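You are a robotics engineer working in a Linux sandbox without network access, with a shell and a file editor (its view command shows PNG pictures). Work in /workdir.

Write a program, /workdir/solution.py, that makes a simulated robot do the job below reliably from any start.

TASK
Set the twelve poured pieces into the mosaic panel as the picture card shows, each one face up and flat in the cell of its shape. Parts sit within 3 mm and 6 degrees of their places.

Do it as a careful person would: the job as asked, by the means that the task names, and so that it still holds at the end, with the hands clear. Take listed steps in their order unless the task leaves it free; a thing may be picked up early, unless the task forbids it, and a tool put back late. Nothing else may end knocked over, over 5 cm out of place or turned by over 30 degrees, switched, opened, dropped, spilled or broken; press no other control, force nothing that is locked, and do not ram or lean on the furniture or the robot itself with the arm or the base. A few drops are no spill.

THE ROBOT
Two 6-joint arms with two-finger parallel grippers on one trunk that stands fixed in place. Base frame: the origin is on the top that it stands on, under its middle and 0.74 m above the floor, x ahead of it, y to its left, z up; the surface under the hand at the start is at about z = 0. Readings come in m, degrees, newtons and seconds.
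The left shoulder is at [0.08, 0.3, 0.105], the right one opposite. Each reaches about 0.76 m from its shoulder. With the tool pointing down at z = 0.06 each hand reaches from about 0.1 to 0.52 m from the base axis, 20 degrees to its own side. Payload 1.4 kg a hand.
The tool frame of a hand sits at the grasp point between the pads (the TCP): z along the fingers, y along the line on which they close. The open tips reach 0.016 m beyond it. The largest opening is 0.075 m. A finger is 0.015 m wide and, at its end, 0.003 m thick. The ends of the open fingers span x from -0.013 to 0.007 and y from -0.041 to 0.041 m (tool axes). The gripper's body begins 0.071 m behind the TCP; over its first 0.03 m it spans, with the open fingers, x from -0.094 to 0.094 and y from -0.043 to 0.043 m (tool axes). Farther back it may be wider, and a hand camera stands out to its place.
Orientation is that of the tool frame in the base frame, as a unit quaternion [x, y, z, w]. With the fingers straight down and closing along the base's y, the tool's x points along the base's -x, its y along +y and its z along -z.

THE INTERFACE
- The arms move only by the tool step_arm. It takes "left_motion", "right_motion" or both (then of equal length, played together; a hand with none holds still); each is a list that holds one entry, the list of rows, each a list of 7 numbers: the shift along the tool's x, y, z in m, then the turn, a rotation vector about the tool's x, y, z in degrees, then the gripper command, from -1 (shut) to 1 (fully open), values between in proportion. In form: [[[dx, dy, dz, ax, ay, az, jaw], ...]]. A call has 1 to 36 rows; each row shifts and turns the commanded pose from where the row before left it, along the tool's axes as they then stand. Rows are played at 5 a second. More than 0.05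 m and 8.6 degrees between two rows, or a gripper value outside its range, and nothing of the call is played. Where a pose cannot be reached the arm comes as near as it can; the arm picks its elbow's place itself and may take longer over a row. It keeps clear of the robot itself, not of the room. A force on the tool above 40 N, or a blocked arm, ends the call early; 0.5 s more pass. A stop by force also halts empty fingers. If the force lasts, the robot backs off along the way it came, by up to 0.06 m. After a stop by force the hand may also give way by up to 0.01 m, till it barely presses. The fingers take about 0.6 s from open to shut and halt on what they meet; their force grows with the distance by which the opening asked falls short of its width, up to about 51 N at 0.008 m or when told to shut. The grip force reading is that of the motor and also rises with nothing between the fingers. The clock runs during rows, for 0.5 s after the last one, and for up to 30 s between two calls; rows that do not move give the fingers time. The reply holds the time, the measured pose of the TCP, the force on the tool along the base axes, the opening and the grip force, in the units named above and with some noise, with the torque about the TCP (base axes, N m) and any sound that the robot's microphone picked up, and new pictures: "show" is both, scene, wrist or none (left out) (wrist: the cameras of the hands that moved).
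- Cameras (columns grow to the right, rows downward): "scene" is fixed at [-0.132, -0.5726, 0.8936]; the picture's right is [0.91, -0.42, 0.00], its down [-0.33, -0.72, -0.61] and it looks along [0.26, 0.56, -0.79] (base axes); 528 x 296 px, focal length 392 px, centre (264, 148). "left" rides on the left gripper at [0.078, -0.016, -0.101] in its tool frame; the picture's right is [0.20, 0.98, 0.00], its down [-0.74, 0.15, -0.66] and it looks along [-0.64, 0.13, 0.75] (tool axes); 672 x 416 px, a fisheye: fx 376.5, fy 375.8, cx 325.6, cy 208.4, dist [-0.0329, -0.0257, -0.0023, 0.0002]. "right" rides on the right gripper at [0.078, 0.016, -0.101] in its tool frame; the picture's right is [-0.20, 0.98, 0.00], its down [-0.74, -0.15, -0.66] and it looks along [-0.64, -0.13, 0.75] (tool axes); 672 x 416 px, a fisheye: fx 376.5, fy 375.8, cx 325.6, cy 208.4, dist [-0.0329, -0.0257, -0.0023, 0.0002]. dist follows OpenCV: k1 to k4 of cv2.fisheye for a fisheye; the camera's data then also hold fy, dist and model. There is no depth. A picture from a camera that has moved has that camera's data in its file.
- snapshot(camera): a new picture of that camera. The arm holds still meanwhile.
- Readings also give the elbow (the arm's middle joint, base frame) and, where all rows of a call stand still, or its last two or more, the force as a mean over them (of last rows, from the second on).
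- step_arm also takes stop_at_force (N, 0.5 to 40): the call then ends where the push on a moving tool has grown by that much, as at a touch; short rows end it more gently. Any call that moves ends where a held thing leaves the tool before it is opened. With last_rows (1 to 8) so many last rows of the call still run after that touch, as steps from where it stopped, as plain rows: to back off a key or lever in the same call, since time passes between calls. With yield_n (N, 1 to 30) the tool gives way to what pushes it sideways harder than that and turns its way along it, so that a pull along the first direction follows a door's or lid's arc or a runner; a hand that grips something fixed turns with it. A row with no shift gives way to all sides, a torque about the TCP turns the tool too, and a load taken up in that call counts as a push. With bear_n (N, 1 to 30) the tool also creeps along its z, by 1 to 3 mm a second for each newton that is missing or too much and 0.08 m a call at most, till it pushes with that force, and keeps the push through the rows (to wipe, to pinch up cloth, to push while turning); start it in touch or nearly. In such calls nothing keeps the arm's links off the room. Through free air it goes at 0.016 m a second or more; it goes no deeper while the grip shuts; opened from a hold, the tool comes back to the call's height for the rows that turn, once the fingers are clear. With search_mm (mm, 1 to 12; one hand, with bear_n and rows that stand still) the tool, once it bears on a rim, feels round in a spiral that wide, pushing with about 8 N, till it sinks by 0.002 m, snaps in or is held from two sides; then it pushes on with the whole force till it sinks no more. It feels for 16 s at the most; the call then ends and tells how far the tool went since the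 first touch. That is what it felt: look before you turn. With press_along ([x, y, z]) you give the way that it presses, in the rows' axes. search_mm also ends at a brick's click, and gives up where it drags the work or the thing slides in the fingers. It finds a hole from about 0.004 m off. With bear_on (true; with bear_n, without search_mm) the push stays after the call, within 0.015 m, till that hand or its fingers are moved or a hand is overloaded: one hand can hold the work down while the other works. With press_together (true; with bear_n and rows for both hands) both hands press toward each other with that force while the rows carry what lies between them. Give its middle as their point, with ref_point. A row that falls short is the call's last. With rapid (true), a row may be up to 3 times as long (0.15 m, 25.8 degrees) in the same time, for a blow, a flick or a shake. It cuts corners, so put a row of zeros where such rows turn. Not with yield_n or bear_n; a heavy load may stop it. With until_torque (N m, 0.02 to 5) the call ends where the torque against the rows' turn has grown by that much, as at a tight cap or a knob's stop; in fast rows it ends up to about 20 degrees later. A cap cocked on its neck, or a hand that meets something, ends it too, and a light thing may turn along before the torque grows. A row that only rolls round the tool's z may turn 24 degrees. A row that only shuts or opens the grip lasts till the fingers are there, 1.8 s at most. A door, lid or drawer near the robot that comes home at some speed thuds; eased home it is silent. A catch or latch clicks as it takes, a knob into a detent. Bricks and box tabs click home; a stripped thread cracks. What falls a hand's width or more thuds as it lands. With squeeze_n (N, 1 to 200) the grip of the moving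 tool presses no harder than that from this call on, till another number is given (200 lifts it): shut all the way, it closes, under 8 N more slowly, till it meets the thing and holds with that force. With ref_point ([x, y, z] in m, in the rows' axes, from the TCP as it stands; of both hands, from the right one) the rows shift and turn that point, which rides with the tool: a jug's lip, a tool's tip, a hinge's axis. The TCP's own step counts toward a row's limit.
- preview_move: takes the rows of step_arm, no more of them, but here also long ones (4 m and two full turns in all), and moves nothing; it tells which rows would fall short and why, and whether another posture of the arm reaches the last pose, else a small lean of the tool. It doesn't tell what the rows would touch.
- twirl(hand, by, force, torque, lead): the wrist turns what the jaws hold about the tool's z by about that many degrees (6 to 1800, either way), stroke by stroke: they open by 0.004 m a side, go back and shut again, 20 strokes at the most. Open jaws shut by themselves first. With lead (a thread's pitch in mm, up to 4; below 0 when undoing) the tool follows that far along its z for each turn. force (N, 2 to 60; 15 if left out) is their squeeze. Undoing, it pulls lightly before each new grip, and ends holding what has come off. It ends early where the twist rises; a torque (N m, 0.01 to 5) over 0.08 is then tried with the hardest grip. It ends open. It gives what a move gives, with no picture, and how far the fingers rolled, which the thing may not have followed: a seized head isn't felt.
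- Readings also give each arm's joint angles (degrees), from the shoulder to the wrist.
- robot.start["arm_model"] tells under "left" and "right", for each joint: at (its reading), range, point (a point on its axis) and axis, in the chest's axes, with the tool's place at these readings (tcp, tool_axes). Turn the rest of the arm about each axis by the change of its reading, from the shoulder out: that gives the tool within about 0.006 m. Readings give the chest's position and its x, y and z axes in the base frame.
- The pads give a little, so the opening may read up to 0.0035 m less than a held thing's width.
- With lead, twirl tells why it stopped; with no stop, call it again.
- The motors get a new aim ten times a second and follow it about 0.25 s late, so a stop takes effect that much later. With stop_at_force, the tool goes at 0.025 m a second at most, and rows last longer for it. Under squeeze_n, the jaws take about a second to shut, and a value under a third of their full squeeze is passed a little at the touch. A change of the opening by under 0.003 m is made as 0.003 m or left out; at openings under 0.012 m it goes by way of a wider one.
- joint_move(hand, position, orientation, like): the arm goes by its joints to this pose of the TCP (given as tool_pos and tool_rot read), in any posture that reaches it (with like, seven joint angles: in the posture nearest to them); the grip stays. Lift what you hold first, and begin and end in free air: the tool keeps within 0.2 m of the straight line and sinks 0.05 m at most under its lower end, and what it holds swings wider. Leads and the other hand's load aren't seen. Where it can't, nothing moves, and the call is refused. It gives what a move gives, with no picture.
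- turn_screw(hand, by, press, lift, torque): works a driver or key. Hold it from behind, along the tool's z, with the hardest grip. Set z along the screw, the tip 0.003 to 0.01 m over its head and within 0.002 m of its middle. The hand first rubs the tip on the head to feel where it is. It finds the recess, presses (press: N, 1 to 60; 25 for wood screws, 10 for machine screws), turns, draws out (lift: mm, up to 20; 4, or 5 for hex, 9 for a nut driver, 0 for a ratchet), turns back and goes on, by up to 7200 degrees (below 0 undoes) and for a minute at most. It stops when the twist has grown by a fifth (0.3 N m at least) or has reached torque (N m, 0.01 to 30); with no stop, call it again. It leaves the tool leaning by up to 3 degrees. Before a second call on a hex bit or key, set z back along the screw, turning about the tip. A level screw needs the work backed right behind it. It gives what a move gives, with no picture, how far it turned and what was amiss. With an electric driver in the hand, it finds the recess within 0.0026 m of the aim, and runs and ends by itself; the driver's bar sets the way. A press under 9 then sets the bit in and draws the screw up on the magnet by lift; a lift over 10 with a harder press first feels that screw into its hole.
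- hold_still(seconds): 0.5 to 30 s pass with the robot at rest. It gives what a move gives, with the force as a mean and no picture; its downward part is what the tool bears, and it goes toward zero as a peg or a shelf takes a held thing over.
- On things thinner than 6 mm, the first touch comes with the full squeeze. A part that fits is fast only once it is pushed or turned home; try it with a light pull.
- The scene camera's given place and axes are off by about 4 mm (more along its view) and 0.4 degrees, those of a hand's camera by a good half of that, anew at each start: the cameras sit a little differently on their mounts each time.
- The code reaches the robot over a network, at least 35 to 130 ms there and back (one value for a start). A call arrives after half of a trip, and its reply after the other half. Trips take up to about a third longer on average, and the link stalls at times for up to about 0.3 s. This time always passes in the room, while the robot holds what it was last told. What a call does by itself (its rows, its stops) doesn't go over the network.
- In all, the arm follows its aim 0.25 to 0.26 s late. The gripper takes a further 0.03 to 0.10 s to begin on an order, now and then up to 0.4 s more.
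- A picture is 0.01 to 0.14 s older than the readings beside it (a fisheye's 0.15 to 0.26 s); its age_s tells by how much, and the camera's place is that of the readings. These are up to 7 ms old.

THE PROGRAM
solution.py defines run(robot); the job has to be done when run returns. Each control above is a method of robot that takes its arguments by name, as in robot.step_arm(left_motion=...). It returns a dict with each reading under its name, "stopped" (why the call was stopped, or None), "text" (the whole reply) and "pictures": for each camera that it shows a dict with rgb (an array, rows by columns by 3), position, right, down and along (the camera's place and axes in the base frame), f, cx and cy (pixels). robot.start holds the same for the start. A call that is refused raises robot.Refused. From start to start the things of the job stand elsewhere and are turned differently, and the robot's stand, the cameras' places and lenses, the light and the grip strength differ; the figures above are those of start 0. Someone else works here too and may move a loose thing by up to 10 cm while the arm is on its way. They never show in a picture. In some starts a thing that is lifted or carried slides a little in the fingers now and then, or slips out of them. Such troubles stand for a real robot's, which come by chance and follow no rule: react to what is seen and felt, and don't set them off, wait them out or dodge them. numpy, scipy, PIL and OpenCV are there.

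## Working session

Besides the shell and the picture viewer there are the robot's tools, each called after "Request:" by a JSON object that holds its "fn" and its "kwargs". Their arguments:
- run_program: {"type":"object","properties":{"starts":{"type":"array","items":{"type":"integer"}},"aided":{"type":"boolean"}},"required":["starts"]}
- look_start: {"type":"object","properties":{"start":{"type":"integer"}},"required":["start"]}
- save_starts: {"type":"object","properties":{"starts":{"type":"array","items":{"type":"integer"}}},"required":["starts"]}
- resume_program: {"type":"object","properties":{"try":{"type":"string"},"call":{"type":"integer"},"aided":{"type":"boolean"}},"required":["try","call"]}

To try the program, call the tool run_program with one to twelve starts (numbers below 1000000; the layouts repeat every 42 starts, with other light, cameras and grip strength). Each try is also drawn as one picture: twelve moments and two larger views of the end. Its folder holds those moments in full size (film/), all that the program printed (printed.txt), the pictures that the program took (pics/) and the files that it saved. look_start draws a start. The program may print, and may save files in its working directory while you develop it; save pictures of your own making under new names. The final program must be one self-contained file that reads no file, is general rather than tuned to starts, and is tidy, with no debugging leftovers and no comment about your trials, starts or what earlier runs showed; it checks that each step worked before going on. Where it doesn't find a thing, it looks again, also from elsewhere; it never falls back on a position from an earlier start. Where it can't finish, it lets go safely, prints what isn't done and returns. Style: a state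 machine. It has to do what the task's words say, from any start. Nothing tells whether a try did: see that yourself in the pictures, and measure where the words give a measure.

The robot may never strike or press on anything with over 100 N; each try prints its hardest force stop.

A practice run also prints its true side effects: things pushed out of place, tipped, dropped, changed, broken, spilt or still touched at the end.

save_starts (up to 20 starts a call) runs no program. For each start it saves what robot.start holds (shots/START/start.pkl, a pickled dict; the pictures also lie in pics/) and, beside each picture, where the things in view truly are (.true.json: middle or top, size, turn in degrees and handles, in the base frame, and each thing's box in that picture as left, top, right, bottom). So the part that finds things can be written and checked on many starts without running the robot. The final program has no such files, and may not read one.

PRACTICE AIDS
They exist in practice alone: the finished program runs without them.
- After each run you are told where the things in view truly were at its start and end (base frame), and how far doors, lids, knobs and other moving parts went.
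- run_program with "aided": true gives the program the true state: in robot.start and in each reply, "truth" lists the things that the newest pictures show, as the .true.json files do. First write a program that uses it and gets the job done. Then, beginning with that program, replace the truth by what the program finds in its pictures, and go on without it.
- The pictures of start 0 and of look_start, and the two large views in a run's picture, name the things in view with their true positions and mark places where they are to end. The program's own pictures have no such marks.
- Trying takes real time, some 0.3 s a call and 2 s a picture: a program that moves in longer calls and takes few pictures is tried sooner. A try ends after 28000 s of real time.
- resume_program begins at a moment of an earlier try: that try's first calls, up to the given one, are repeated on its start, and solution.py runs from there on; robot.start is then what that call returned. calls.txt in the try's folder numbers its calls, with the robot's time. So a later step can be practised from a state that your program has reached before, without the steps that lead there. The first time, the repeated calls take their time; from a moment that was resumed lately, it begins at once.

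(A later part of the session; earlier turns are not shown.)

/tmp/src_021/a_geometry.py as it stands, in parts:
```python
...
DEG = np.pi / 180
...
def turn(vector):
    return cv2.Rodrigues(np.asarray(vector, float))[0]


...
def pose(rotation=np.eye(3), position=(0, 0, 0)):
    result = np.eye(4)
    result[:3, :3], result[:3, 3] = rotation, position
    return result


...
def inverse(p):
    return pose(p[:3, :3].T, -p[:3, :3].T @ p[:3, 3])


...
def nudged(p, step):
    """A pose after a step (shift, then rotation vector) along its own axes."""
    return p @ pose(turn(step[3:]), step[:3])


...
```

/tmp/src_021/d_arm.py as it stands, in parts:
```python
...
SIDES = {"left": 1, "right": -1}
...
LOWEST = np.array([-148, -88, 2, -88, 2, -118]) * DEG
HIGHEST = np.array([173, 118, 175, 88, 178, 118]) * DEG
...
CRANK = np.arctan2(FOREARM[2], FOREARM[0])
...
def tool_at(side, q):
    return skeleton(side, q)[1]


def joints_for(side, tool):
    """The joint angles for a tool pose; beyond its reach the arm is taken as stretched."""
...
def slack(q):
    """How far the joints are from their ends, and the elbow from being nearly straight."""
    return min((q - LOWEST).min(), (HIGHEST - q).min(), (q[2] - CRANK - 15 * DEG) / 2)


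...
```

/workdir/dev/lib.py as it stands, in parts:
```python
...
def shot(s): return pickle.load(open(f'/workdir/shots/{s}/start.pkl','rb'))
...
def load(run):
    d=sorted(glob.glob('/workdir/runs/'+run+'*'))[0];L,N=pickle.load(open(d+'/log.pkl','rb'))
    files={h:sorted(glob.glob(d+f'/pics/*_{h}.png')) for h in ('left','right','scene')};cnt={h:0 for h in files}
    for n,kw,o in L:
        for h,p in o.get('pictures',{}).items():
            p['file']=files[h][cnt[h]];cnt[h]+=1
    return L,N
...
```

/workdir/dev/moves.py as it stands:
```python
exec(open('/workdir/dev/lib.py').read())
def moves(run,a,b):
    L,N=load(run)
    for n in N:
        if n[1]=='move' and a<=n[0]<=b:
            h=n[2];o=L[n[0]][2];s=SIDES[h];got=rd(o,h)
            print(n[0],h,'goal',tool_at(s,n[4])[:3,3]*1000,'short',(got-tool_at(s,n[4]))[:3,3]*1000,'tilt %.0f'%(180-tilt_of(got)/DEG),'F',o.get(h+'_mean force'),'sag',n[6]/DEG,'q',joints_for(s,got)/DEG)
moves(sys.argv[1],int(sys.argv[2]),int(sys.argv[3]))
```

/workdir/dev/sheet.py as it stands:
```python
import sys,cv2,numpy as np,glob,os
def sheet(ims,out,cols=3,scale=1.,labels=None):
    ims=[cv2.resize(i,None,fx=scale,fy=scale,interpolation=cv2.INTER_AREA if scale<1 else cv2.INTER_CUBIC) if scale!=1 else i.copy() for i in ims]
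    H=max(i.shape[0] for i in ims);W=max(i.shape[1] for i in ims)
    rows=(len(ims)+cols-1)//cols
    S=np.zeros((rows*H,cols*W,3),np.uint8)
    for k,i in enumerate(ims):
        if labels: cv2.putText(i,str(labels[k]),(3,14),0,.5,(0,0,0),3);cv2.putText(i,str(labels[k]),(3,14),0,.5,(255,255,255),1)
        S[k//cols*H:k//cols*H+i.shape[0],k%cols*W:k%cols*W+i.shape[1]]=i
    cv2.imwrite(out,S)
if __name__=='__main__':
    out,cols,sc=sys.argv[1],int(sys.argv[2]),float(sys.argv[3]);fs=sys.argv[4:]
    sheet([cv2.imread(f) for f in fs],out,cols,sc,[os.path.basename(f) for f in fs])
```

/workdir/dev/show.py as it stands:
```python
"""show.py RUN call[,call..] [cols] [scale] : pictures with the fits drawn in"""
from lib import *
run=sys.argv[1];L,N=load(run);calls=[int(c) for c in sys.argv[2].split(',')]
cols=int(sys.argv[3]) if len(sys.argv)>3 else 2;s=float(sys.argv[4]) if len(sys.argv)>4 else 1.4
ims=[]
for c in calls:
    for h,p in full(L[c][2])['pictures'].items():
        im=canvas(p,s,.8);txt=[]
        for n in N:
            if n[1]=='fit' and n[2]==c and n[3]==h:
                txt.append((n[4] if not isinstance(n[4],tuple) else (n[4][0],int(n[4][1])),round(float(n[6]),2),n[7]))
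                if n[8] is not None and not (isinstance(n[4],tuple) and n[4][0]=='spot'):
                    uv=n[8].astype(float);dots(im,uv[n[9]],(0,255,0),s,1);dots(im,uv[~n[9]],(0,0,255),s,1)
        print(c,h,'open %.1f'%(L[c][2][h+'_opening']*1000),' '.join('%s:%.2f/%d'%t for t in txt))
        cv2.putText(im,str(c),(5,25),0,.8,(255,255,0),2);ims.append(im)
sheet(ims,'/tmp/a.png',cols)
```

```bash
cd /workdir/dev; awk '$1>=154 && $1<=228' ../runs/023_start21/said.txt | cut -c1-150; python moves.py 023_start21 155 216; python show.py 023_start21 157,158,160,162,165,166,170,181,213 3 0.75
```

```text
154 inspect 0
155 choose 0
155   plan 8 -1 Grasp cost 7.0 [ 0.16 -0.06]
157 reach 8
158 grip 8
159   error [ 3.22  5.82  3.25 -0.39  0.6   0.28] sunk 3.3
160   error [ 3.84  6.22  3.56 -0.57  0.47 -0.1 ] sunk 3.6
161   error [ 4.8   7.38  4.08 -0.86  0.79 -0.27] sunk 4.2
162   error [ 5.24  7.86  4.18 -1.13  0.72  0.03] sunk 4.3
163   error [ 5.81  7.45  4.01 -1.1   0.96 -0.19] sunk 4.1
163 choose 8
163   plan 8 -1 Grasp cost 8.1 [ 0.16 -0.06]
165 reach 8
166 grip 8
167   error [ 9.28 -5.15  5.21  0.41  1.44 -0.12] sunk 5.4
168   error [ 9.26 -5.46  5.18  0.48  1.61  0.05] sunk 5.4
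169   error [ 9.36 -5.35  5.06  0.42  1.6   0.1 ] sunk 5.3
170   error [ 9.34 -5.31  5.1   0.29  1.54  0.06] sunk 5.3
171   error [10.14 -3.8   4.55  0.72  1.47 -0.02] sunk 4.7
171 choose 8
171   plan 8 -1 Grasp cost 11.6 [ 0.16 -0.06]
173 reach 8
174 grip 8
175   error [ 3.87 -6.97  4.    1.59  0.24  1.64] sunk 4.9
176   error [ 3.07 -7.44  4.27  1.54  0.21  0.2 ] sunk 4.9
177   error [ 2.2  -6.51  3.37  0.9   0.2  -0.45] sunk 3.8
178   error [ 2.12 -6.82  3.7   1.04  0.12  0.06] sunk 4.1
179   error [ 2.13 -7.19  3.73  1.16  0.16 -0.33] sunk 4.1
179 choose 8
179   plan 8 -1 Grasp cost 14.6 [ 0.16 -0.06]
181 reach 8
182 grip 8
183   error [ 2.31 -5.11  3.29  1.41  0.25  1.05] sunk 3.8
184   error [ 3.11 -6.28  2.26  0.68  0.33 -0.22] sunk 3.0
185   error [ 3.24 -6.91  2.65  1.16  0.2   0.24] sunk 3.4
186   error [ 3.46 -6.68  3.81  1.11  0.34  0.02] sunk 4.6
187   error [ 3.34 -6.64  3.87  1.03  0.25 -0.11] sunk 4.6
187 choose 8
187   plan 8 -1 Grasp cost 17.6 [ 0.16 -0.06]
189 reach 8
190 grip 8
191   error [-3.15  6.14  3.98 -0.38 -0.09 -0.72] sunk 4.0
192   error [-0.46  7.69  4.74 -0.66 -0.41  0.08] sunk 4.8
193   error [-0.5   7.58  4.51 -0.9  -0.22 -0.14] sunk 4.5
194   error [-1.86  7.32  4.17 -0.76 -0.26 -0.22] sunk 4.2
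195   error [-1.82  7.53  4.26 -1.04 -0.26 -0.11] sunk 4.3
195 choose 8
195   plan 8 -1 Grasp cost 8.0 [ 0.16 -0.06]
197 reach 8
198 grip 8
199   error [ 5.54  7.32  3.9  -0.92  0.5  -0.05] sunk 4.0
200   error [ 5.92  7.94  4.15 -1.09  0.62 -0.05] sunk 4.2
201   error [ 5.08  8.01  4.1  -1.04  0.66  0.29] sunk 4.2
202   error [ 4.97  7.93  3.8  -1.23  0.74  0.27] sunk 3.9
203   error [ 4.46  6.79  4.41 -0.87  0.54  0.02] sunk 4.5
203 choose 8
203   plan 8 -1 Grasp cost 8.0 [ 0.16 -0.06]
205 reach 8
206 grip 8
207   error [ 9.14 -4.53  3.69  0.12  1.19  0.15] sunk 3.8
208   error [ 9.71 -4.68  3.9   0.1   1.64  0.2 ] sunk 4.1
209   error [ 8.74 -1.97  4.54 -0.02  1.41 -0.07] sunk 4.7
210   error [ 9.07 -2.6   4.5   0.15  1.37 -0.12] sunk 4.7
211   error [ 9.87 -3.21  4.46  0.6   1.43 -0.12] sunk 4.6
211 choose 8
211   plan 8 -1 Grasp cost 11.6 [ 0.16 -0.06]
213 reach 8
214 grip 8
215 choose 8
215   plan 8 -1 Grasp cost 14.6 [ 0.16 -0.06]
217 reach 8
218 choose 8
218 search 8
221   guess 0.60 3 [ 407.35 -331.5    17.51] [0.76, 1.0, 0.89]
221   guess 0.23 2 [ 407.2 -334.5   18.6] [0.48, 0.0, 0.42]
221   guess 0.18 4 [ 424.46 -324.61   21.29] [0.81, 0.75, 0.6]
221 choose 8
221   plan 8 -1 Touch cost 0.0 [ 0.35 -0.35]
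222 reach 8
223 slide 8
225 inspect 8
226 choose 8
226 search 8
227 choose 8
227   plan 8 -1 Grasp cost 5.0 [ 0.16 -0.06]
228 reach 8
155 left goal [287.19  93.36  71.69] short [-0.99 -0.66 -0.39] tilt 3 F [-1.34, 0.82, -1.02] sag [ 0.05 -0.33  0.15 -0.06  0.08  0.15] q [ 34.51   9.6  106.4   66.47  90.41  94.78]
156 left goal [225.7  416.03 166.11] short [-0.5   0.67 -1.11] tilt 1 F [-0.1, -0.35, -1.13] sag [-0.05 -0.28  0.03  0.02  0.13  0.09] q [-34.98  -5.35 100.52  84.48  90.37   0.19]
158 right goal [ 434.4  -322.08   69.51] short [-3.5   2.98 -3.01] tilt 1 F [-3.16, 0.2, -0.64] sag [ 0.75  1.43 -1.58  0.13 -0.05 -0.05] q [  1.91  29.48  80.61  70.59  89.05 -50.97]
159 right goal [ 432.03 -321.97   21.59] short [-6.73  0.57 -3.99] tilt 2 F [0.07, 0.13, 0.64] sag [ 0.58  1.7  -1.7   0.87  0.19 -0.18] q [  1.93  32.2   88.11  62.15  89.86 -50.79]
160 right goal [ 431.93 -322.14   20.86] short [-7.23 -0.36 -3.76] tilt 3 F [0.34, 0.35, 0.31] sag [ 0.46  1.7  -1.7   1.11  0.05 -0.39] q [  1.71  32.14  88.3   62.11  89.66 -51.28]
161 right goal [ 432.01 -322.99   20.68] short [-9.01  0.09 -3.98] tilt 3 F [0.64, 0.09, 0.43] sag [ 0.47  1.7  -1.7   1.45  0.03 -0.4 ] q [  1.69  32.24  88.33  62.45  89.75 -51.29]
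162 right goal [ 431.81 -323.29   20.76] short [-10.01   0.49  -4.16] tilt 3 F [-1.34, 0.24, -0.34] sag [ 0.41  1.7  -1.7   1.61 -0.03 -0.4 ] q [  1.6   32.24  88.37  62.61  89.58 -50.87]
163 right goal [ 431.28 -323.17   20.75] short [-9.68 -0.13 -3.95] tilt 3 F [0.97, 0.11, 0.3] sag [ 0.37  1.7  -1.7   1.7   0.   -0.58] q [  1.63  32.32  88.25  62.81  89.79 -50.99]
164 right goal [ 421.3  -323.05   66.7 ] short [-11.1   -0.25  -4.6 ] tilt 5 F [0.15, -0.32, -0.58] sag [ 0.33  1.7  -1.7   1.66 -0.05 -0.54] q [  1.66  29.14  82.92  72.96  89.77 -50.76]
166 right goal [ 433.64 -319.93   68.41] short [-10.94  -0.57  -2.91] tilt 3 F [-0.76, 0.07, -0.39] sag [ 0.32  1.7  -1.7   1.66 -0.06 -0.66] q [-6.73 32.71 76.49 73.5  88.76 24.93]
167 right goal [ 431.41 -321.55   22.02] short [-11.31   0.25  -5.22] tilt 3 F [0.89, 0.1, 1.18] sag [ 0.48  1.7  -1.7   1.59 -0.06 -0.51] q [-6.92 34.76 84.6  63.93 88.88 25.57]
168 right goal [ 430.74 -321.66   21.96] short [-10.94   1.96  -5.26] tilt 4 F [-0.97, 0.04, -0.09] sag [ 0.53  1.7  -1.7   1.7  -0.14 -0.42] q [-6.64 34.9  84.44 64.21 89.04 25.99]
169 right goal [ 430.58 -319.81   21.81] short [-10.78   0.61  -4.91] tilt 4 F [-1.64, -0.1, -0.21] sag [ 0.49  1.7  -1.7   1.7  -0.12 -0.48] q [-6.53 34.9  84.4  64.28 89.15 26.11]
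170 right goal [ 430.6  -319.45   21.89] short [-10.8    0.35  -4.99] tilt 4 F [-0.37, -0.26, -0.08] sag [ 0.57  1.7  -1.7   1.7  -0.05 -0.43] q [-6.51 34.78 84.56 64.12 89.17 26.13]
171 right goal [ 430.56 -319.39   21.94] short [-10.66   1.59  -4.54] tilt 4 F [-1.02, 0.05, 0.05] sag [ 0.71  1.7  -1.7   1.7   0.1  -0.34] q [-6.1  34.94 84.19 64.54 89.69 26.55]
172 right goal [ 419.74 -317.77   67.85] short [-11.04   2.07  -4.05] tilt 5 F [0.16, -0.14, -0.68] sag [ 0.64  1.7  -1.7   1.67  0.   -0.45] q [-5.98 31.74 78.87 74.57 89.64 26.56]
174 right goal [ 431.43 -315.51   67.82] short [-10.43   0.61  -4.22] tilt 14 F [0.55, -0.28, -0.01] sag [ 0.55  1.7  -1.7   1.7  -0.   -0.48] q [ -2.82  22.57  90.18  68.31 103.77  83.96]
175 right goal [ 432.23 -316.78   22.12] short [-9.13  1.28 -5.32] tilt 14 F [0.53, 0.02, 0.49] sag [ 0.5   1.7  -1.7   1.25 -0.09 -0.64] q [ -2.88  24.99  97.65  57.78 103.81  83.5 ]
176 right goal [ 430.37 -317.43   21.63] short [-7.67  0.03 -5.03] tilt 14 F [-0.35, 0.31, -0.33] sag [ 0.45  1.7  -1.7   1.39 -0.03 -0.46] q [ -3.14  25.16  97.45  57.68 103.83  81.34]
177 right goal [ 430.36 -318.38   21.45] short [-6.66  0.18 -3.65] tilt 14 F [0.77, 0.43, -0.87] sag [ 0.49  1.61 -1.7   1.14 -0.03 -0.53] q [ -3.26  24.9   97.54  57.22 103.78  80.33]
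178 right goal [ 430.34 -318.67   21.6 ] short [-6.94  0.47 -4.2 ] tilt 14 F [-1.4, 0.43, -0.27] sag [ 0.5   1.7  -1.7   1.12 -0.03 -0.34] q [ -3.23  24.9   97.63  57.27 103.87  80.86]
179 right goal [ 430.33 -318.47   21.5 ] short [-7.33  0.47 -4.3 ] tilt 14 F [-0.91, 0.14, 0.04] sag [ 0.48  1.7  -1.7   1.13 -0.07 -0.53] q [ -3.19  25.    97.54  57.39 103.89  80.51]
180 right goal [ 422.79 -317.96   67.11] short [-8.49  0.96 -5.11] tilt 14 F [-0.19, 0.04, -0.95] sag [ 0.45  1.7  -1.7   1.07 -0.12 -0.52] q [ -3.08  21.85  91.58  67.77 103.94  80.77]
182 right goal [ 429.83 -317.25   66.99] short [-7.03  0.55 -4.39] tilt 14 F [-0.06, 0.16, 0.67] sag [ 0.4   1.7  -1.7   1.1  -0.14 -0.62] q [ -2.96  21.89  91.34  64.93 103.61  74.23]
183 right goal [ 426.36 -316.4    21.54] short [-7.86 -0.8  -4.54] tilt 14 F [-0.07, 0.3, 0.47] sag [ 0.36  1.7  -1.7   1.17 -0.19 -0.5 ] q [ -3.06  23.5   99.77  54.81 103.6   73.71]
184 right goal [ 423.87 -317.28   20.7 ] short [-6.87  0.48 -2.7 ] tilt 14 F [1.76, 0.06, -0.5] sag [ 0.46  1.7  -1.7   1.24 -0.21 -0.4 ] q [ -3.08  22.79 100.55  54.1  103.33  72.14]
185 right goal [ 423.77 -317.52   20.98] short [-8.07 -0.08 -3.18] tilt 14 F [-0.49, 0.21, -0.23] sag [ 0.47  1.7  -1.7   1.26 -0.15 -0.3 ] q [ -3.08  22.85 100.51  54.46 103.64  72.34]
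186 right goal [ 423.09 -318.15   21.14] short [-7.39  0.35 -4.54] tilt 14 F [-0.08, 0.02, 1.33] sag [ 0.46  1.7  -1.7   1.13 -0.28 -0.4 ] q [ -3.17  22.99 100.61  54.16 103.47  71.67]
187 right goal [ 422.84 -318.29   21.12] short [-7.04  0.39 -4.52] tilt 14 F [0.96, -0.18, 0.89] sag [ 0.46  1.7  -1.7   1.13 -0.29 -0.36] q [ -3.14  22.95 100.67  54.01 103.52  71.35]
188 right goal [ 415.82 -317.83   66.96] short [-8.52  1.33 -4.46] tilt 13 F [-0.28, -0.07, -0.94] sag [ 0.43  1.7  -1.7   1.18 -0.34 -0.37] q [ -3.1   19.54  94.64  64.61 103.32  71.63]
190 right goal [ 426.19 -324.98   67.17] short [-8.79  1.88 -3.87] tilt 2 F [0.15, -0.25, -0.11] sag [ 0.41  1.7  -1.7   1.19 -0.23 -0.46] q [  3.12  20.44  94.39  67.12  89.55 -95.33]
191 right goal [ 417.95 -324.81   18.76] short [-8.55  0.11 -3.86] tilt 1 F [-0.83, 0.65, 1.59] sag [ 0.22  1.7  -1.7   1.15 -0.15 -0.5 ] q [  2.65  19.6  106.98  53.55  89.12 -99.7 ]
192 right goal [ 416.28 -326.31   19.05] short [-8.98 -1.99 -4.25] tilt 1 F [-1.44, 0.05, -0.07] sag [ 0.16  1.7  -1.7   1.3  -0.17 -0.69] q [  2.07  20.21 106.14  54.84  89.1  -99.14]
193 right goal [ 415.09 -327.1    19.57] short [-8.09 -0.1  -4.27] tilt 2 F [-1.28, -0.15, 0.1] sag [ 0.34  1.7  -1.7   1.13 -0.13 -0.74] q [  2.42  20.49 105.69  55.48  89.45 -99.03]
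194 right goal [ 414.66 -326.04   19.79] short [-7.76  0.54 -3.99] tilt 2 F [-1.16, -0.31, -0.41] sag [ 0.3   1.7  -1.7   1.13 -0.17 -0.67] q [  2.71  20.44 105.63  55.58  89.44 -98.75]
195 right goal [ 414.59 -325.71   19.96] short [-8.79 -0.89 -4.36] tilt 2 F [-0.75, -0.09, -0.05] sag [ 0.23  1.7  -1.7   1.27 -0.12 -0.64] q [  2.59  20.62 105.45  55.98  89.54 -98.55]
196 right goal [ 406.05 -326.47   65.61] short [-8.55  0.07 -4.21] tilt 3 F [-0.18, -0.13, -0.42] sag [ 0.29  1.7  -1.7   1.29 -0.11 -0.64] q [  2.71  16.92  99.57  66.69  89.59 -98.33]
198 right goal [ 412.53 -323.14   66.69] short [-8.93 -0.36 -4.29] tilt 3 F [-2.04, -0.09, -0.42] sag [ 0.23  1.7  -1.7   1.31 -0.14 -0.72] q [  1.92  24.2   89.58  68.64  89.33 -57.17]
199 right goal [ 406.58 -326.1    20.78] short [-9.58 -0.4  -4.48] tilt 3 F [-0.34, -0.16, 0.45] sag [ 0.26  1.7  -1.7   1.31 -0.06 -0.64] q [  1.69  25.7   98.36  58.66  89.76 -57.55]
200 right goal [ 406.17 -325.31   20.17] short [-9.47 -0.39 -3.77] tilt 3 F [0.0, -0.54, -0.08] sag [ 0.3   1.7  -1.7   1.44  0.01 -0.49] q [  1.82  25.87  98.12  58.98  89.76 -57.42]
201 right goal [ 406.6  -324.48   20.48] short [-10.3   -0.42  -3.88] tilt 3 F [-0.41, 0.24, 0.07] sag [ 0.31  1.7  -1.7   1.44  0.03 -0.44] q [  1.98  25.85  98.12  59.1   89.81 -57.41]
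202 right goal [ 405.83 -324.39   20.62] short [-9.83 -0.31 -3.62] tilt 3 F [-1.14, -0.32, 0.2] sag [ 0.31  1.7  -1.7   1.49  0.02 -0.32] q [  2.02  25.98  97.88  59.47  89.81 -57.47]
203 right goal [ 405.41 -324.24   20.69] short [-7.61 -0.76 -4.29] tilt 3 F [0.2, -0.28, 0.66] sag [ 0.3   1.7  -1.7   1.35 -0.   -0.44] q [  2.02  25.97  97.98  58.97  89.86 -57.89]
204 right goal [ 397.79 -325.13   66.53] short [-10.09  -0.27  -4.13] tilt 4 F [0.11, 0.44, -0.32] sag [ 0.33  1.7  -1.7   1.53 -0.03 -0.32] q [  1.95  22.25  92.67  69.24  89.74 -57.87]
206 right goal [ 411.74 -323.24   68.12] short [-11.84  -1.46  -3.72] tilt 3 F [-1.21, -0.2, -0.31] sag [ 0.35  1.7  -1.7   1.61  0.02 -0.34] q [-6.92 28.41 83.42 71.29 88.9  17.54]
207 right goal [ 407.25 -324.88   21.99] short [-10.45   0.58  -3.89] tilt 4 F [-0.93, 0.16, 0.52] sag [ 0.59  1.7  -1.7   1.46 -0.03 -0.21] q [-6.93 30.52 91.12 61.94 88.86 17.52]
208 right goal [ 406.99 -323.75   21.75] short [-11.09   0.75  -3.85] tilt 4 F [0.11, -0.63, -0.09] sag [ 0.58  1.7  -1.7   1.59 -0.22 -0.29] q [-6.69 30.86 90.76 62.55 89.02 17.76]
209 right goal [ 406.67 -322.54   21.71] short [-9.07  1.64 -4.41] tilt 4 F [0.49, -0.31, -0.13] sag [ 0.65  1.7  -1.7   1.46 -0.18 -0.3 ] q [-6.28 31.01 90.61 62.33 89.13 18.06]
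210 right goal [ 406.44 -322.54   21.76] short [-9.24  1.24 -4.36] tilt 4 F [1.65, -0.26, -0.23] sag [ 0.66  1.7  -1.7   1.55 -0.04 -0.33] q [-6.2  30.96 90.65 62.37 89.47 18.15]
211 right goal [ 406.59 -322.49   21.83] short [-10.49   0.79  -4.33] tilt 4 F [-0.7, 0.09, -0.29] sag [ 0.65  1.7  -1.7   1.65  0.01 -0.29] q [-6.04 30.88 90.75 62.52 90.01 18.33]
212 right goal [ 395.98 -321.77   67.76] short [-10.88   0.97  -2.46] tilt 6 F [0.37, 0.09, -0.1] sag [ 0.6   1.7  -1.7   1.7  -0.17 -0.28] q [-6.15 27.39 85.29 72.96 89.86 18.24]
214 right goal [ 407.15 -319.05   67.44] short [-10.05   0.85  -3.14] tilt 13 F [2.05, -0.31, 0.03] sag [ 0.64  1.7  -1.7   1.54 -0.12 -0.25] q [ -3.78  16.67  98.01  63.93 102.94  74.46]
215 right goal [ 407.43 -319.73   21.87] short [-8.73  1.53 -3.47] tilt 13 F [-0.09, 0.09, 0.68] sag [ 0.61  1.7  -1.7   1.3  -0.14 -0.24] q [ -3.69  19.57 104.98  53.88 103.09  74.44]
216 right goal [ 398.42 -318.24   67.54] short [-9.22  0.94 -2.74] tilt 13 F [-0.13, -0.08, -0.81] sag [ 0.58  1.7  -1.7   1.11 -0.01 -0.2 ] q [ -3.69  15.64  99.26  64.47 103.    74.55]
158 right open 66.4 12:0.92/705 8:1.00/133
160 right open 66.4 8:0.96/133
162 right open 66.4 8:0.96/122
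166 right open 74.5 ('spot', 8):0.87/164 8:0.87/164
170 right open 74.5 8:0.86/128
```

View /tmp/a.png

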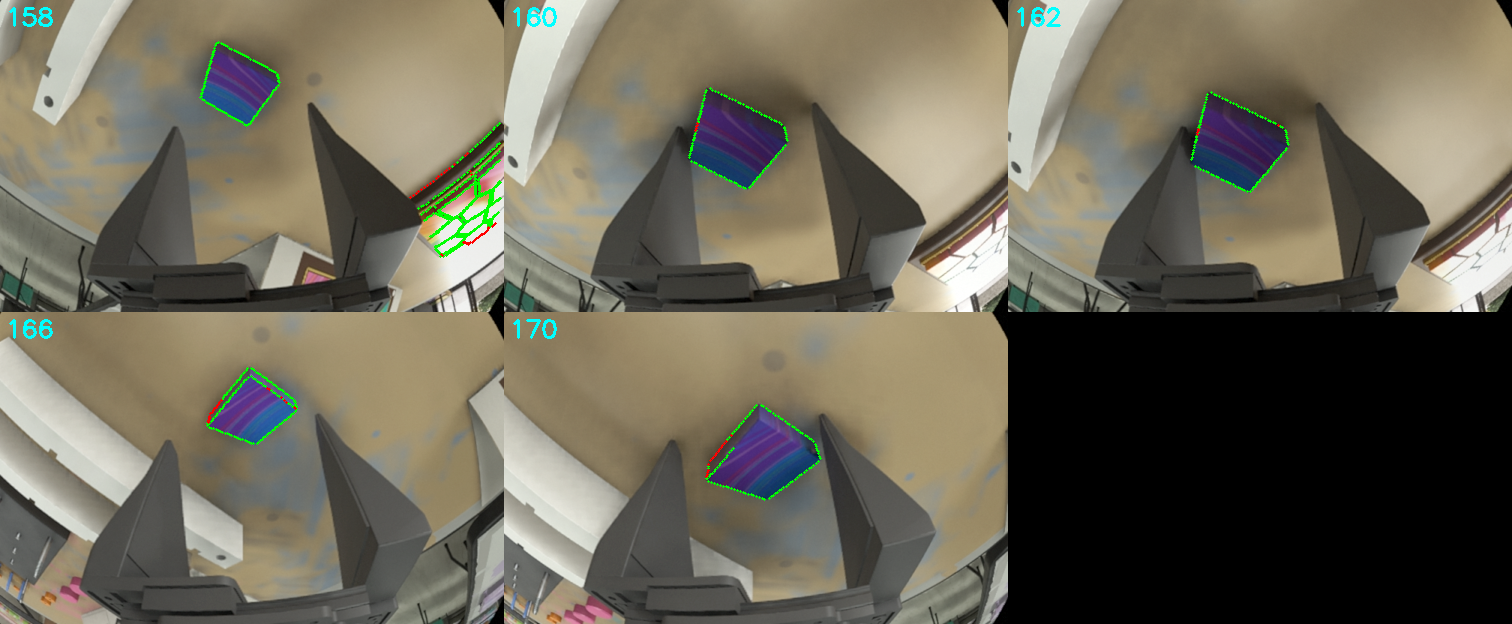

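```bash
cd /workdir/dev; python moves.py 023_start21 124 160 | grep right; python - <<'EOF'
from lib import *
L,N=load('023_start21')
for c in range(138,159):
    n,kw,o=L[c]
    rows=kw.get('right_motion') or kw.get('left_motion')
    print(c,n,[k for k in kw if 'motion' in k],len(rows[0]) if rows else '',o.get('stopped'),'|',o['text'].split('\n')[0][:260])
EOF
```

```text
125 right goal [352.79 -63.24  81.31] short [-1.09  2.14 -0.01] tilt 10 F [-1.66, -0.71, -0.3] sag [ 0.15  0.29 -0.64  0.26 -0.23 -0.01] q [28.59 26.98 83.34 74.56 80.74 89.67]
126 right goal [335.   -23.09  59.81] short [-0.    0.59 -0.21] tilt 2 F [0.66, 0.45, 0.02] sag [-0.06  0.29 -0.64  0.29 -0.22 -0.23] q [38.21 26.08 87.57 66.95 88.51 97.44]
127 right goal [335.13 -23.14  49.83] short [0.67 0.24 0.97] tilt 1 F [0.34, -0.09, 0.77] sag [-0.03  0.27 -0.67  0.39 -0.04 -0.14] q [38.25 26.53 88.88 65.17 88.88 97.32]
128 right goal [335.21 -23.02  49.61] short [-0.81 -0.28 -0.01] tilt 1 F [-1.48, -1.37, -0.03] sag [ 0.07  0.28 -0.59  0.4   0.14  0.04] q [38.54 26.52 89.09 65.27 89.36 97.77]
129 right goal [351.35 -62.16  80.41] short [-0.95  0.66 -0.51] tilt 1 F [1.4, 1.14, 0.34] sag [ 0.07  0.28 -0.59  0.4   0.14  0.04] q [32.34 23.26 86.86 70.67 89.25 91.67]
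131 right goal [ 317.92 -295.64   68.43] short [-0.42 -1.56  1.37] tilt 11 F [1.62, -0.43, 0.42] sag [-0.05  0.34 -0.73  0.47  0.09 -0.17] q [-15.62  -7.78 127.08  58.72  79.46 105.87]
132 right goal [ 317.48 -296.29   26.52] short [-0.48 -0.51 -0.62] tilt 10 F [-0.76, 0.03, 0.6] sag [ 0.12  0.52 -0.68  0.33  0.01 -0.13] q [-14.93  -3.25 133.36  48.82  80.44 106.01]
133 right goal [ 316.79 -296.6    76.11] short [-0.79 -0.1  -0.71] tilt 10 F [0.34, -0.04, -1.5] sag [ 0.25  0.36 -0.62  0.26  0.06  0.11] q [-15.03  -7.34 125.04  61.49  80.36 105.89]
134 right goal [388.49  58.07  79.14] short [-3.19  1.13 -1.24] tilt 11 F [-2.29, -1.94, -0.94] sag [ 0.28  0.27 -0.62  0.16  0.03  0.15] q [ 39.31  44.66  55.87  77.52  79.3  108.63]
135 right goal [387.53  59.74  65.6 ] short [ 0.17  0.26 -2.7 ] tilt 11 F [1.22, 1.04, 0.13] sag [ 0.15  0.7  -1.63  0.76  0.3  -0.18] q [ 39.19  45.62  57.6   75.03  79.32 107.91]
136 right goal [388.5   59.15  53.03] short [-0.    0.25 -0.53] tilt 11 F [2.25, 2.66, -0.31] sag [ 0.1   0.36 -1.34  0.59  0.18 -0.19] q [ 39.04  45.28  60.61  72.03  79.21 107.96]
137 right goal [389.26  58.63  53.31] short [ 0.04 -0.23  0.49] tilt 11 F [0.33, 0.56, -0.29] sag [ 0.09  0.26 -1.25  0.54  0.18 -0.24] q [ 38.92  45.23  60.37  72.31  79.32 107.83]
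138 right goal [387.73  62.08  71.32] short [ 0.77  0.42 -1.82] tilt 10 F [-0.48, -0.46, -0.86] sag [ 0.08  0.29 -1.21  0.48  0.11 -0.19] q [ 39.58  45.16  56.81  75.48  79.88 109.36]
140 right goal [ 307.86 -219.7    70.95] short [1.74 0.1  3.15] tilt 11 F [1.76, 0.04, 0.28] sag [ 0.    0.29 -1.39  0.8  -0.17 -0.23] q [ 10.51  16.28 100.45  73.08  84.89  25.3 ]
141 right goal [ 306.13 -219.99   29.66] short [1.37 1.49 2.04] tilt 12 F [0.3, -0.05, 0.67] sag [ 0.01  0.29 -0.9   0.46 -0.15  0.  ] q [ 10.76  19.23 106.83  64.37  84.95  26.01]
142 right goal [ 305.41 -219.12   28.73] short [-0.21 -0.58 -0.33] tilt 12 F [0.76, 0.25, -0.38] sag [-0.09  0.26 -0.54  0.22 -0.05 -0.03] q [ 10.61  19.12 107.84  63.6   84.94  25.86]
143 right goal [ 305.03 -219.61   78.51] short [ 0.47 -0.09 -0.61] tilt 12 F [-0.22, -0.6, -1.36] sag [ 0.06  0.18 -0.54  0.18  0.08  0.04] q [ 10.78  15.87 100.28  74.38  85.27  26.05]
144 right goal [286.08  83.71  77.82] short [ 14.62 -21.61   0.18] tilt 8 F None sag [-0.04  0.09 -0.49  0.2  -0.14 -0.06] q [  64.91   30.81   77.86   68.62   97.81 -106.42]
145 right goal [286.08  83.71  77.82] short [ 0.02  2.99 -0.42] tilt 9 F [0.25, 0.12, -0.16] sag [-0.04  0.09 -0.49  0.2  -0.14 -0.06] q [  67.93   31.94   76.52   67.96   98.45 -113.83]
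146 right goal [287.8   86.79  66.66] short [-1.   -1.59 -1.46] tilt 9 F [1.03, 2.39, -0.09] sag [-0.07 -0.09 -0.24  0.36  0.03 -0.03] q [  67.62   31.1    80.65   64.17   98.36 -116.82]
147 right goal [289.74  86.03  54.37] short [-0.14 -0.43  1.53] tilt 10 F [-0.05, 0.25, 0.35] sag [-0.09 -0.05 -0.47  0.34  0.04 -0.06] q [  67.29   31.31   82.53   61.51   98.35 -117.08]
148 right goal [296.21  86.44  70.1 ] short [-3.11  0.56 -0.3 ] tilt 10 F [-0.63, -0.82, -0.94] sag [-0.09  0.12 -0.54  0.3   0.03  0.01] q [  67.     31.51   79.08   64.64   98.42 -116.46]
149 right goal [ 225.7  -416.03  166.11] short [-12.    -0.47   0.39] tilt 0 F [1.41, -0.69, 1.08] sag [-0.43 -0.   -0.41  0.13 -0.14 -0.91] q [-36.96  -7.39 101.95  85.    89.85  -1.43]
158 right goal [ 434.4  -322.08   69.51] short [-3.5   2.98 -3.01] tilt 1 F [-3.16, 0.2, -0.64] sag [ 0.75  1.43 -1.58  0.13 -0.05 -0.05] q [  1.91  29.48  80.61  70.59  89.05 -50.97]
159 right goal [ 432.03 -321.97   21.59] short [-6.73  0.57 -3.99] tilt 2 F [0.07, 0.13, 0.64] sag [ 0.58  1.7  -1.7   0.87  0.19 -0.18] q [  1.93  32.2   88.11  62.15  89.86 -50.79]
160 right goal [ 431.93 -322.14   20.86] short [-7.23 -0.36 -3.76] tilt 3 F [0.34, 0.35, 0.31] sag [ 0.46  1.7  -1.7   1.11  0.05 -0.39] q [  1.71  32.14  88.3   62.11  89.66 -51.28]
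138 step_arm ['right_motion'] 13 None | time_s: 355.2
139 preview_move ['right_motion'] 24 None | every row is in reach
140 step_arm ['right_motion'] 14 None | time_s: 359.1
141 step_arm ['right_motion'] 6 None | time_s: 361.1
142 step_arm ['right_motion'] 4 None | time_s: 362.6
143 step_arm ['right_motion'] 9 None | time_s: 365.2
144 step_arm ['right_motion'] 36 None | time_s: 373.1
145 step_arm ['right_motion'] 4 None | time_s: 374.5
146 step_arm ['right_motion'] 4 None | time_s: 376.1
147 step_arm ['right_motion'] 5 None | time_s: 377.8
148 step_arm ['right_motion'] 13 None | time_s: 381.1
149 step_arm ['right_motion'] 35 None | time_s: 389.6
150 preview_move ['left_motion'] 16 None | every row is in reach
151 step_arm ['left_motion'] 15 None | time_s: 393.5
152 step_arm ['left_motion'] 5 None | time_s: 395.6
153 step_arm ['left_motion'] 4 None | time_s: 397.1
154 step_arm ['left_motion'] 16 None | time_s: 401.0
155 step_arm ['left_motion'] 5 None | time_s: 402.6
156 step_arm ['left_motion'] 15 None | time_s: 407.9
157 preview_move ['right_motion'] 25 None | every row is in reach
158 step_arm ['right_motion'] 16 None | time_s: 411.9
```

```bash
cd /workdir/dev; python - <<'EOF'
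from lib import *
L,N=load('023_start21')
for c in (148,149,158):
    print(c, L[c][2]['text'][:1500]); print()
mv=[n for n in N if n[1]=='move' and n[0] in (148,149)]
# replay of the aims of call 149
aim=tool_at(-1,mv[0][5])
for r in L[149][1]['right_motion'][0]:
    aim=nudged(aim,np.r_[r[:3],np.array(r[3:6])*DEG]); q=joints_for(-1,aim)
    print((aim[:3,3]*1000).round(), (q/DEG).round(1), 'slack %.1f'%(slack(q)/DEG), np.round(r,3))
EOF
cat moves.py
```

```text
148 time_s: 381.1
left_tool_pos: [0.2245, 0.4153, 0.166]
left_tool_rot: [-0.302, 0.953, 0.001, 0.001]
left_ft_force: [-0.8, 0.2, -0.2]
left_mean force: [0.62, 0.28, -0.11]
left_torque: [0.02, 0.0, 0.0]
left_opening: 0.0543
left_grip_force: 0.0
left_joint angles: [-35.0, -5.4, 0.0, 100.4, 84.9, 90.1, 0.1]
left_elbow: [0.0559, 0.2972, 0.3679]
right_tool_pos: [0.2931, 0.087, 0.0698]
right_tool_rot: [0.996, 0.027, 0.084, -0.007]
right_ft_force: [0.9, 3.7, 0.7]
right_mean force: [-0.63, -0.82, -0.94]
right_torque: [0.01, 0.0, 0.0]
right_opening: 0.0464
right_grip_force: 0.0
right_joint angles: [67.0, 31.4, 0.0, 79.2, 64.6, 98.4, -116.4]
right_elbow: [0.1219, -0.1551, 0.3301]
right joints allow a turn about the tool's z of: [240.0, 0.0]
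chest position: [0.0001, 0.0, 0.1049]
chest axes: [[1.0, 0.0, 0.0], [0.0, 1.0, 0.0], [0.0, 0.0, 1.0]]

149 time_s: 389.6
left_tool_pos: [0.2245, 0.4153, 0.166]
left_tool_rot: [-0.302, 0.953, 0.0, 0.001]
left_ft_force: [0.5, -0.1, 0.8]
left_mean force: [0.26, -0.03, -0.25]
left_torque: [0.03, -0.01, 0.0]
left_opening: 0.0543
left_grip_force: 0.1
left_joint angles: [-35.0, -5.4, 0.0, 100.4, 84.9, 90.0, 0.1]
left_elbow: [0.0559, 0.2972, 0.3679]
right_tool_pos: [0.2137, -0.4165, 0.1665]
right_tool_rot: [0.305, 0.952, 0.0, 0.004]
right_ft_force: [1.5, -0.7, -0.2]
right_mean force: [1.41, -0.69, 1.08]
right_torque: [-0.04, -0.03, 0.02]
right_opening: 0.0464
right_grip_force: 0.0
right_joint angles: [-36.9, -7.4, 0.0, 101.9, 85.0, 89.9, -1.4]
right_elbow: [0.049, -0.2921, 0.3669]
right joints allow a turn about the tool's z of: [110.0, -100.0]
chest position: [0.0001, 0.0, 0.1049]
chest axes: [[1.0, 0.0, 0.0], [0.0, 1.0, 0.0], [0.0, 0.0, 1.0]]

158 time_s: 411.9
left_tool_pos: [0.2253, 0.4168, 0.1651]
left_tool_rot: [-0.302, 0.953, 0.004, 0.002]
left_ft_force: [-0.2, -0.4, -0.3]
left_mean force: [0.11, -0.12, -0.6]
left_torque: [0.02, -0.02, 0.07]
left_opening: 0.0
left_grip_force: 41.1
left_joint angles: [-35.0, -5.4, 0.0, 100.5, 84.4, 90.4, 0.3]
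left_elbow: [0.0561, 0.2969, 0.3682]
right_tool_pos: [0.4309, -0.3191, 0.0665]
right_tool_rot: [-0.445, 0.895, 0.01, -0.002]
right_ft_force: [-2.1, -0.5, -0.3]
right_mean force: [-3.16, 0.2, -0.64]
right_torque: [-0.02, -0.01, -0.01]
right_opening: 0.0664
right_grip_force: 0.1
right_joint angles: [1.9, 29.5, 0.0, 80.6, 70.6, 89.1, -51.0]
right_elbow: [0.2098, -0.295, 0.3352]
right joints allow a turn about the tool's z of: [180.0, -60.0]
chest position: [0.0001, 0.0, 0.1049]
chest axes: [[1.0, 0.0, 0.0], [0.0, 1.0, 0.0], [0.0, 0.0, 1.0]]

[296.  87.  85.] [  66.6   30.9   76.6   67.1   98.3 -117.3] slack 0.7 [ 0.   -0.   -0.01 -0.12  0.06  0.12  0.22]
[313.  65.  88.] [  63.4   29.6   77.9   67.6   97.9 -113.5] slack 4.5 [ 0.02  0.02 -0.   -0.69 -0.46  6.94  0.22]
[330.  43.  90.] [  60.    28.7   78.5   68.3   97.5 -109.8] slack 8.2 [ 0.02  0.02 -0.   -0.69 -0.46  6.94  0.22]
[344.  21.  94.] [  57.    27.3   79.5   68.8   97.2 -106.1] slack 11.9 [ 0.02  0.02 -0.   -0.52 -0.17  6.77  0.22]
[357.  -2.  98.] [  53.7   26.4   79.9   69.4   96.9 -102.5] slack 15.5 [ 0.02  0.02 -0.   -0.52 -0.17  6.77  0.22]
[367. -25. 101.] [ 50.6  25.1  80.9  69.9  96.7 -98.8] slack 18.1 [ 0.02  0.02 -0.   -0.51 -0.11  6.78  0.22]
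[377. -48. 105.] [ 47.3  24.1  81.3  70.6  96.4 -95.3] slack 17.4 [ 0.02  0.01 -0.   -0.51 -0.11  6.78  0.22]
[384. -71. 108.] [ 44.2  22.8  82.3  71.1  96.2 -91.5] slack 16.9 [ 0.02  0.01 -0.   -0.49 -0.06  6.79  0.22]
[390. -94. 112.] [ 40.9  21.9  82.7  71.7  95.9 -88. ] slack 16.3 [ 0.02  0.01 -0.   -0.49 -0.06  6.79  0.22]
[ 393. -117.  115.] [ 37.8  20.6  83.6  72.2  95.6 -84.2] slack 15.8 [ 0.02  0.01 -0.   -0.47 -0.02  6.79  0.22]
[ 396. -140.  118.] [ 34.5  19.6  84.2  72.8  95.4 -80.7] slack 15.2 [ 0.02  0.01 -0.   -0.47 -0.02  6.79  0.22]
[ 396. -162.  121.] [ 31.5  18.3  85.   73.4  95.1 -77. ] slack 14.6 [ 0.02  0.01 -0.   -0.44  0.02  6.8   0.22]
[ 396. -184.  124.] [ 28.2  17.3  85.6  74.   94.8 -73.4] slack 14.0 [ 0.02  0.01 -0.   -0.44  0.02  6.8   0.22]
[ 393. -204.  127.] [ 25.1  16.1  86.4  74.5  94.6 -69.7] slack 13.5 [ 0.02  0.01 -0.   -0.41  0.05  6.8   0.22]
[ 390. -225.  130.] [ 21.8  15.1  87.   75.1  94.3 -66.1] slack 12.9 [ 0.02  0.   -0.   -0.41  0.05  6.8   0.22]
[ 385. -243.  133.] [ 18.7  13.8  87.8  75.7  94.  -62.4] slack 12.3 [ 0.02  0.   -0.   -0.39  0.07  6.8   0.22]
[ 380. -262.  135.] [ 15.4  12.8  88.4  76.3  93.8 -58.9] slack 11.7 [ 0.02  0.   -0.   -0.39  0.07  6.8   0.22]
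[ 372. -279.  138.] [ 12.3  11.6  89.2  76.8  93.5 -55.1] slack 11.2 [ 0.02  0.   -0.   -0.36  0.09  6.81  0.22]
[ 365. -296.  140.] [  9.   10.5  89.9  77.4  93.2 -51.6] slack 10.6 [ 0.02  0.   -0.   -0.36  0.09  6.81  0.22]
[ 356. -311.  143.] [  6.    9.3  90.6  78.   93.  -47.8] slack 10.0 [ 0.02  0.   -0.   -0.33  0.1   6.81  0.22]
[ 347. -325.  145.] [  2.7   8.3  91.3  78.6  92.7 -44.3] slack 9.4 [ 0.02 -0.   -0.   -0.33  0.1   6.81  0.22]
[ 338. -338.  148.] [ -0.4   7.1  92.1  79.1  92.5 -40.6] slack 8.9 [ 0.02 -0.   -0.   -0.31  0.11  6.82  0.22]
[ 328. -350.  150.] [ -3.7   6.   92.7  79.7  92.2 -37. ] slack 8.3 [ 0.02 -0.   -0.   -0.31  0.11  6.82  0.22]
[ 317. -361.  152.] [ -6.8   4.8  93.5  80.3  91.9 -33.3] slack 7.7 [ 0.01 -0.   -0.   -0.29  0.11  6.82  0.22]
[ 307. -371.  154.] [-10.1   3.7  94.1  80.8  91.7 -29.8] slack 7.2 [ 0.01 -0.01 -0.   -0.29  0.11  6.82  0.22]
[ 296. -379.  156.] [-13.2   2.6  94.9  81.4  91.4 -26. ] slack 6.6 [ 0.01 -0.   -0.   -0.28  0.12  6.82  0.22]
[ 285. -387.  158.] [-16.5   1.5  95.5  82.   91.1 -22.5] slack 6.0 [ 0.01 -0.01 -0.   -0.28  0.12  6.82  0.22]
[ 275. -394.  160.] [-19.5   0.3  96.3  82.5  90.9 -18.7] slack 5.5 [ 0.01 -0.01 -0.   -0.27  0.12  6.82  0.22]
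[ 264. -400.  162.] [-22.8  -0.8  97.   83.1  90.6 -15.2] slack 4.9 [ 0.01 -0.01 -0.   -0.27  0.12  6.82  0.22]
[ 254. -405.  163.] [-25.9  -1.9  97.7  83.7  90.3 -11.5] slack 4.3 [ 0.01 -0.01 -0.   -0.26  0.12  6.83  0.22]
[ 243. -410.  165.] [-29.2  -3.1  98.4  84.3  90.1  -7.9] slack 3.7 [ 0.01 -0.01 -0.   -0.26  0.12  6.83  0.22]
[ 234. -413.  167.] [-32.3  -4.2  99.1  84.8  89.8  -4.2] slack 3.2 [ 0.01 -0.01 -0.   -0.26  0.12  6.83  0.22]
[ 224. -416.  168.] [-35.6  -5.3  99.8  85.4  89.6  -0.6] slack 2.6 [ 0.01 -0.01 -0.   -0.26  0.12  6.83  0.22]
[ 224. -416.  168.] [-35.6  -5.3  99.8  85.4  89.6  -0.6] slack 2.6 [0.   0.   0.   0.   0.   0.   0.22]
[ 224. -416.  168.] [-35.6  -5.3  99.8  85.4  89.6  -0.6] slack 2.6 [0.   0.   0.   0.   0.   0.   0.22]
exec(open('/workdir/dev/lib.py').read())
def moves(run,a,b):
    L,N=load(run)
    for n in N:
        if n[1]=='move' and a<=n[0]<=b:
            h=n[2];o=L[n[0]][2];s=SIDES[h];got=rd(o,h)
            print(n[0],h,'goal',tool_at(s,n[4])[:3,3]*1000,'short',(got-tool_at(s,n[4]))[:3,3]*1000,'tilt %.0f'%(180-tilt_of(got)/DEG),'F',o.get(h+'_mean force'),'sag',n[6]/DEG,'q',joints_for(s,got)/DEG)
moves(sys.argv[1],int(sys.argv[2]),int(sys.argv[3]))
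```

```bash
cd /workdir/dev; cat > drift.py <<'EOF'
from lib import *
for run in sorted(sys.argv[1:]):
    run=os.path.basename(run); L,N=load(run); out=[]; aims={}
    for n in N:
        if n[1]!='move': continue
        c,h=n[0],n[2]; s=SIDES[h]; rows=L[c][1][h+'_motion'][0]
        if len(rows)==36: continue
        aim=tool_at(s,n[5]); qs=[n[5]]
        for r in rows[::-1]:
            aim=aim@inverse(pose(turn(np.array(r[3:6])*DEG),r[:3])); qs.append(joints_for(s,aim))
        qs=np.array(qs); lim=np.minimum(qs-LOWEST,HIGHEST-qs); worst=lim.min()/DEG; el=(qs[:,2].min()-CRANK-15*DEG)/DEG
        if worst<0 or el<0: out.append('%d:%s j%d %.1f el %.1f'%(c,h[0],np.unravel_index(lim.argmin(),lim.shape)[1]+1,worst,el))
        if np.abs(n[6]).max()>1.69*DEG: out.append('%d:%sSAT'%(c,h[0]))
    if out: print(run,' '.join(out)[:330])
EOF
python drift.py ../runs/01[89]_* ../runs/020_* ../runs/02[23]_*; python - <<'EOF'
from lib import *
s=shot(0)
print([j['range'] for j in s['arm_model']['right']['joints']] if 'joints' in s['arm_model']['right'] else s['arm_model']['right'])
EOF
```

```text
018_start24 94:lSAT
018_start37 111:lSAT
019_start14 119:lSAT 120:lSAT
020_start110 167:lSAT 168:lSAT
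020_start111 98:rSAT 101:rSAT 132:rSAT 133:rSAT 134:rSAT
023_start21 148:r j6 -2.0 el 49.8 159:rSAT 160:rSAT 161:rSAT 162:rSAT 163:rSAT 164:rSAT 166:rSAT 167:rSAT 168:rSAT 169:rSAT 170:rSAT 171:rSAT 172:rSAT 174:rSAT 175:rSAT 176:rSAT 177:rSAT 178:rSAT 179:rSAT 180:rSAT 182:rSAT 183:rSAT 184:rSAT 185:rSAT 186:rSAT 187:rSAT 188:rSAT 190:rSAT 191:rSAT 192:rSAT 193:rSAT 194:rSAT 195:rSAT 196:rSAT 19
023_start5 180:lSAT
{'at': [0.4, 26.67, 0.0, 73.21, 81.94, 89.56, 0.29], 'range': [[-148.0, 173.0], [-88.0, 118.0], [0.0, 0.0], [2.0, 175.0], [-88.0, 88.0], [2.0, 178.0], [-118.0, 118.0]], 'point': [[0.06, -0.3, -0.0409], [0.08, -0.2998, 0.0], [0.08, -0.2998, 0.0], [0.1985, -0.299, 0.236], [0.4501, -0.2972, 0.253], [0.4873, -0.297, 0.1778], [0.4467, -0.297, 0.1438]], 'axis': [[0.0, 0.0, 1.0], [-0.007, 1.0, 0.0], [0.0, 0.0, 0.0], [-0.007, 1.0, 0.0], [-0.007, 1.0, 0.0], [-0.9995, -0.007, 0.0319], [-0.0319, 0.0074, -0.9995]], 'slides': [False, False, False, False, False, False, False], 'tcp': [0.3985, -0.2961, 0.0143], 'tool_axes': [[-0.9995, -0.0019, 0.0319], [-0.0017, 1.0, 0.0075], [-0.0319, 0.0074, -0.9995]]}
```

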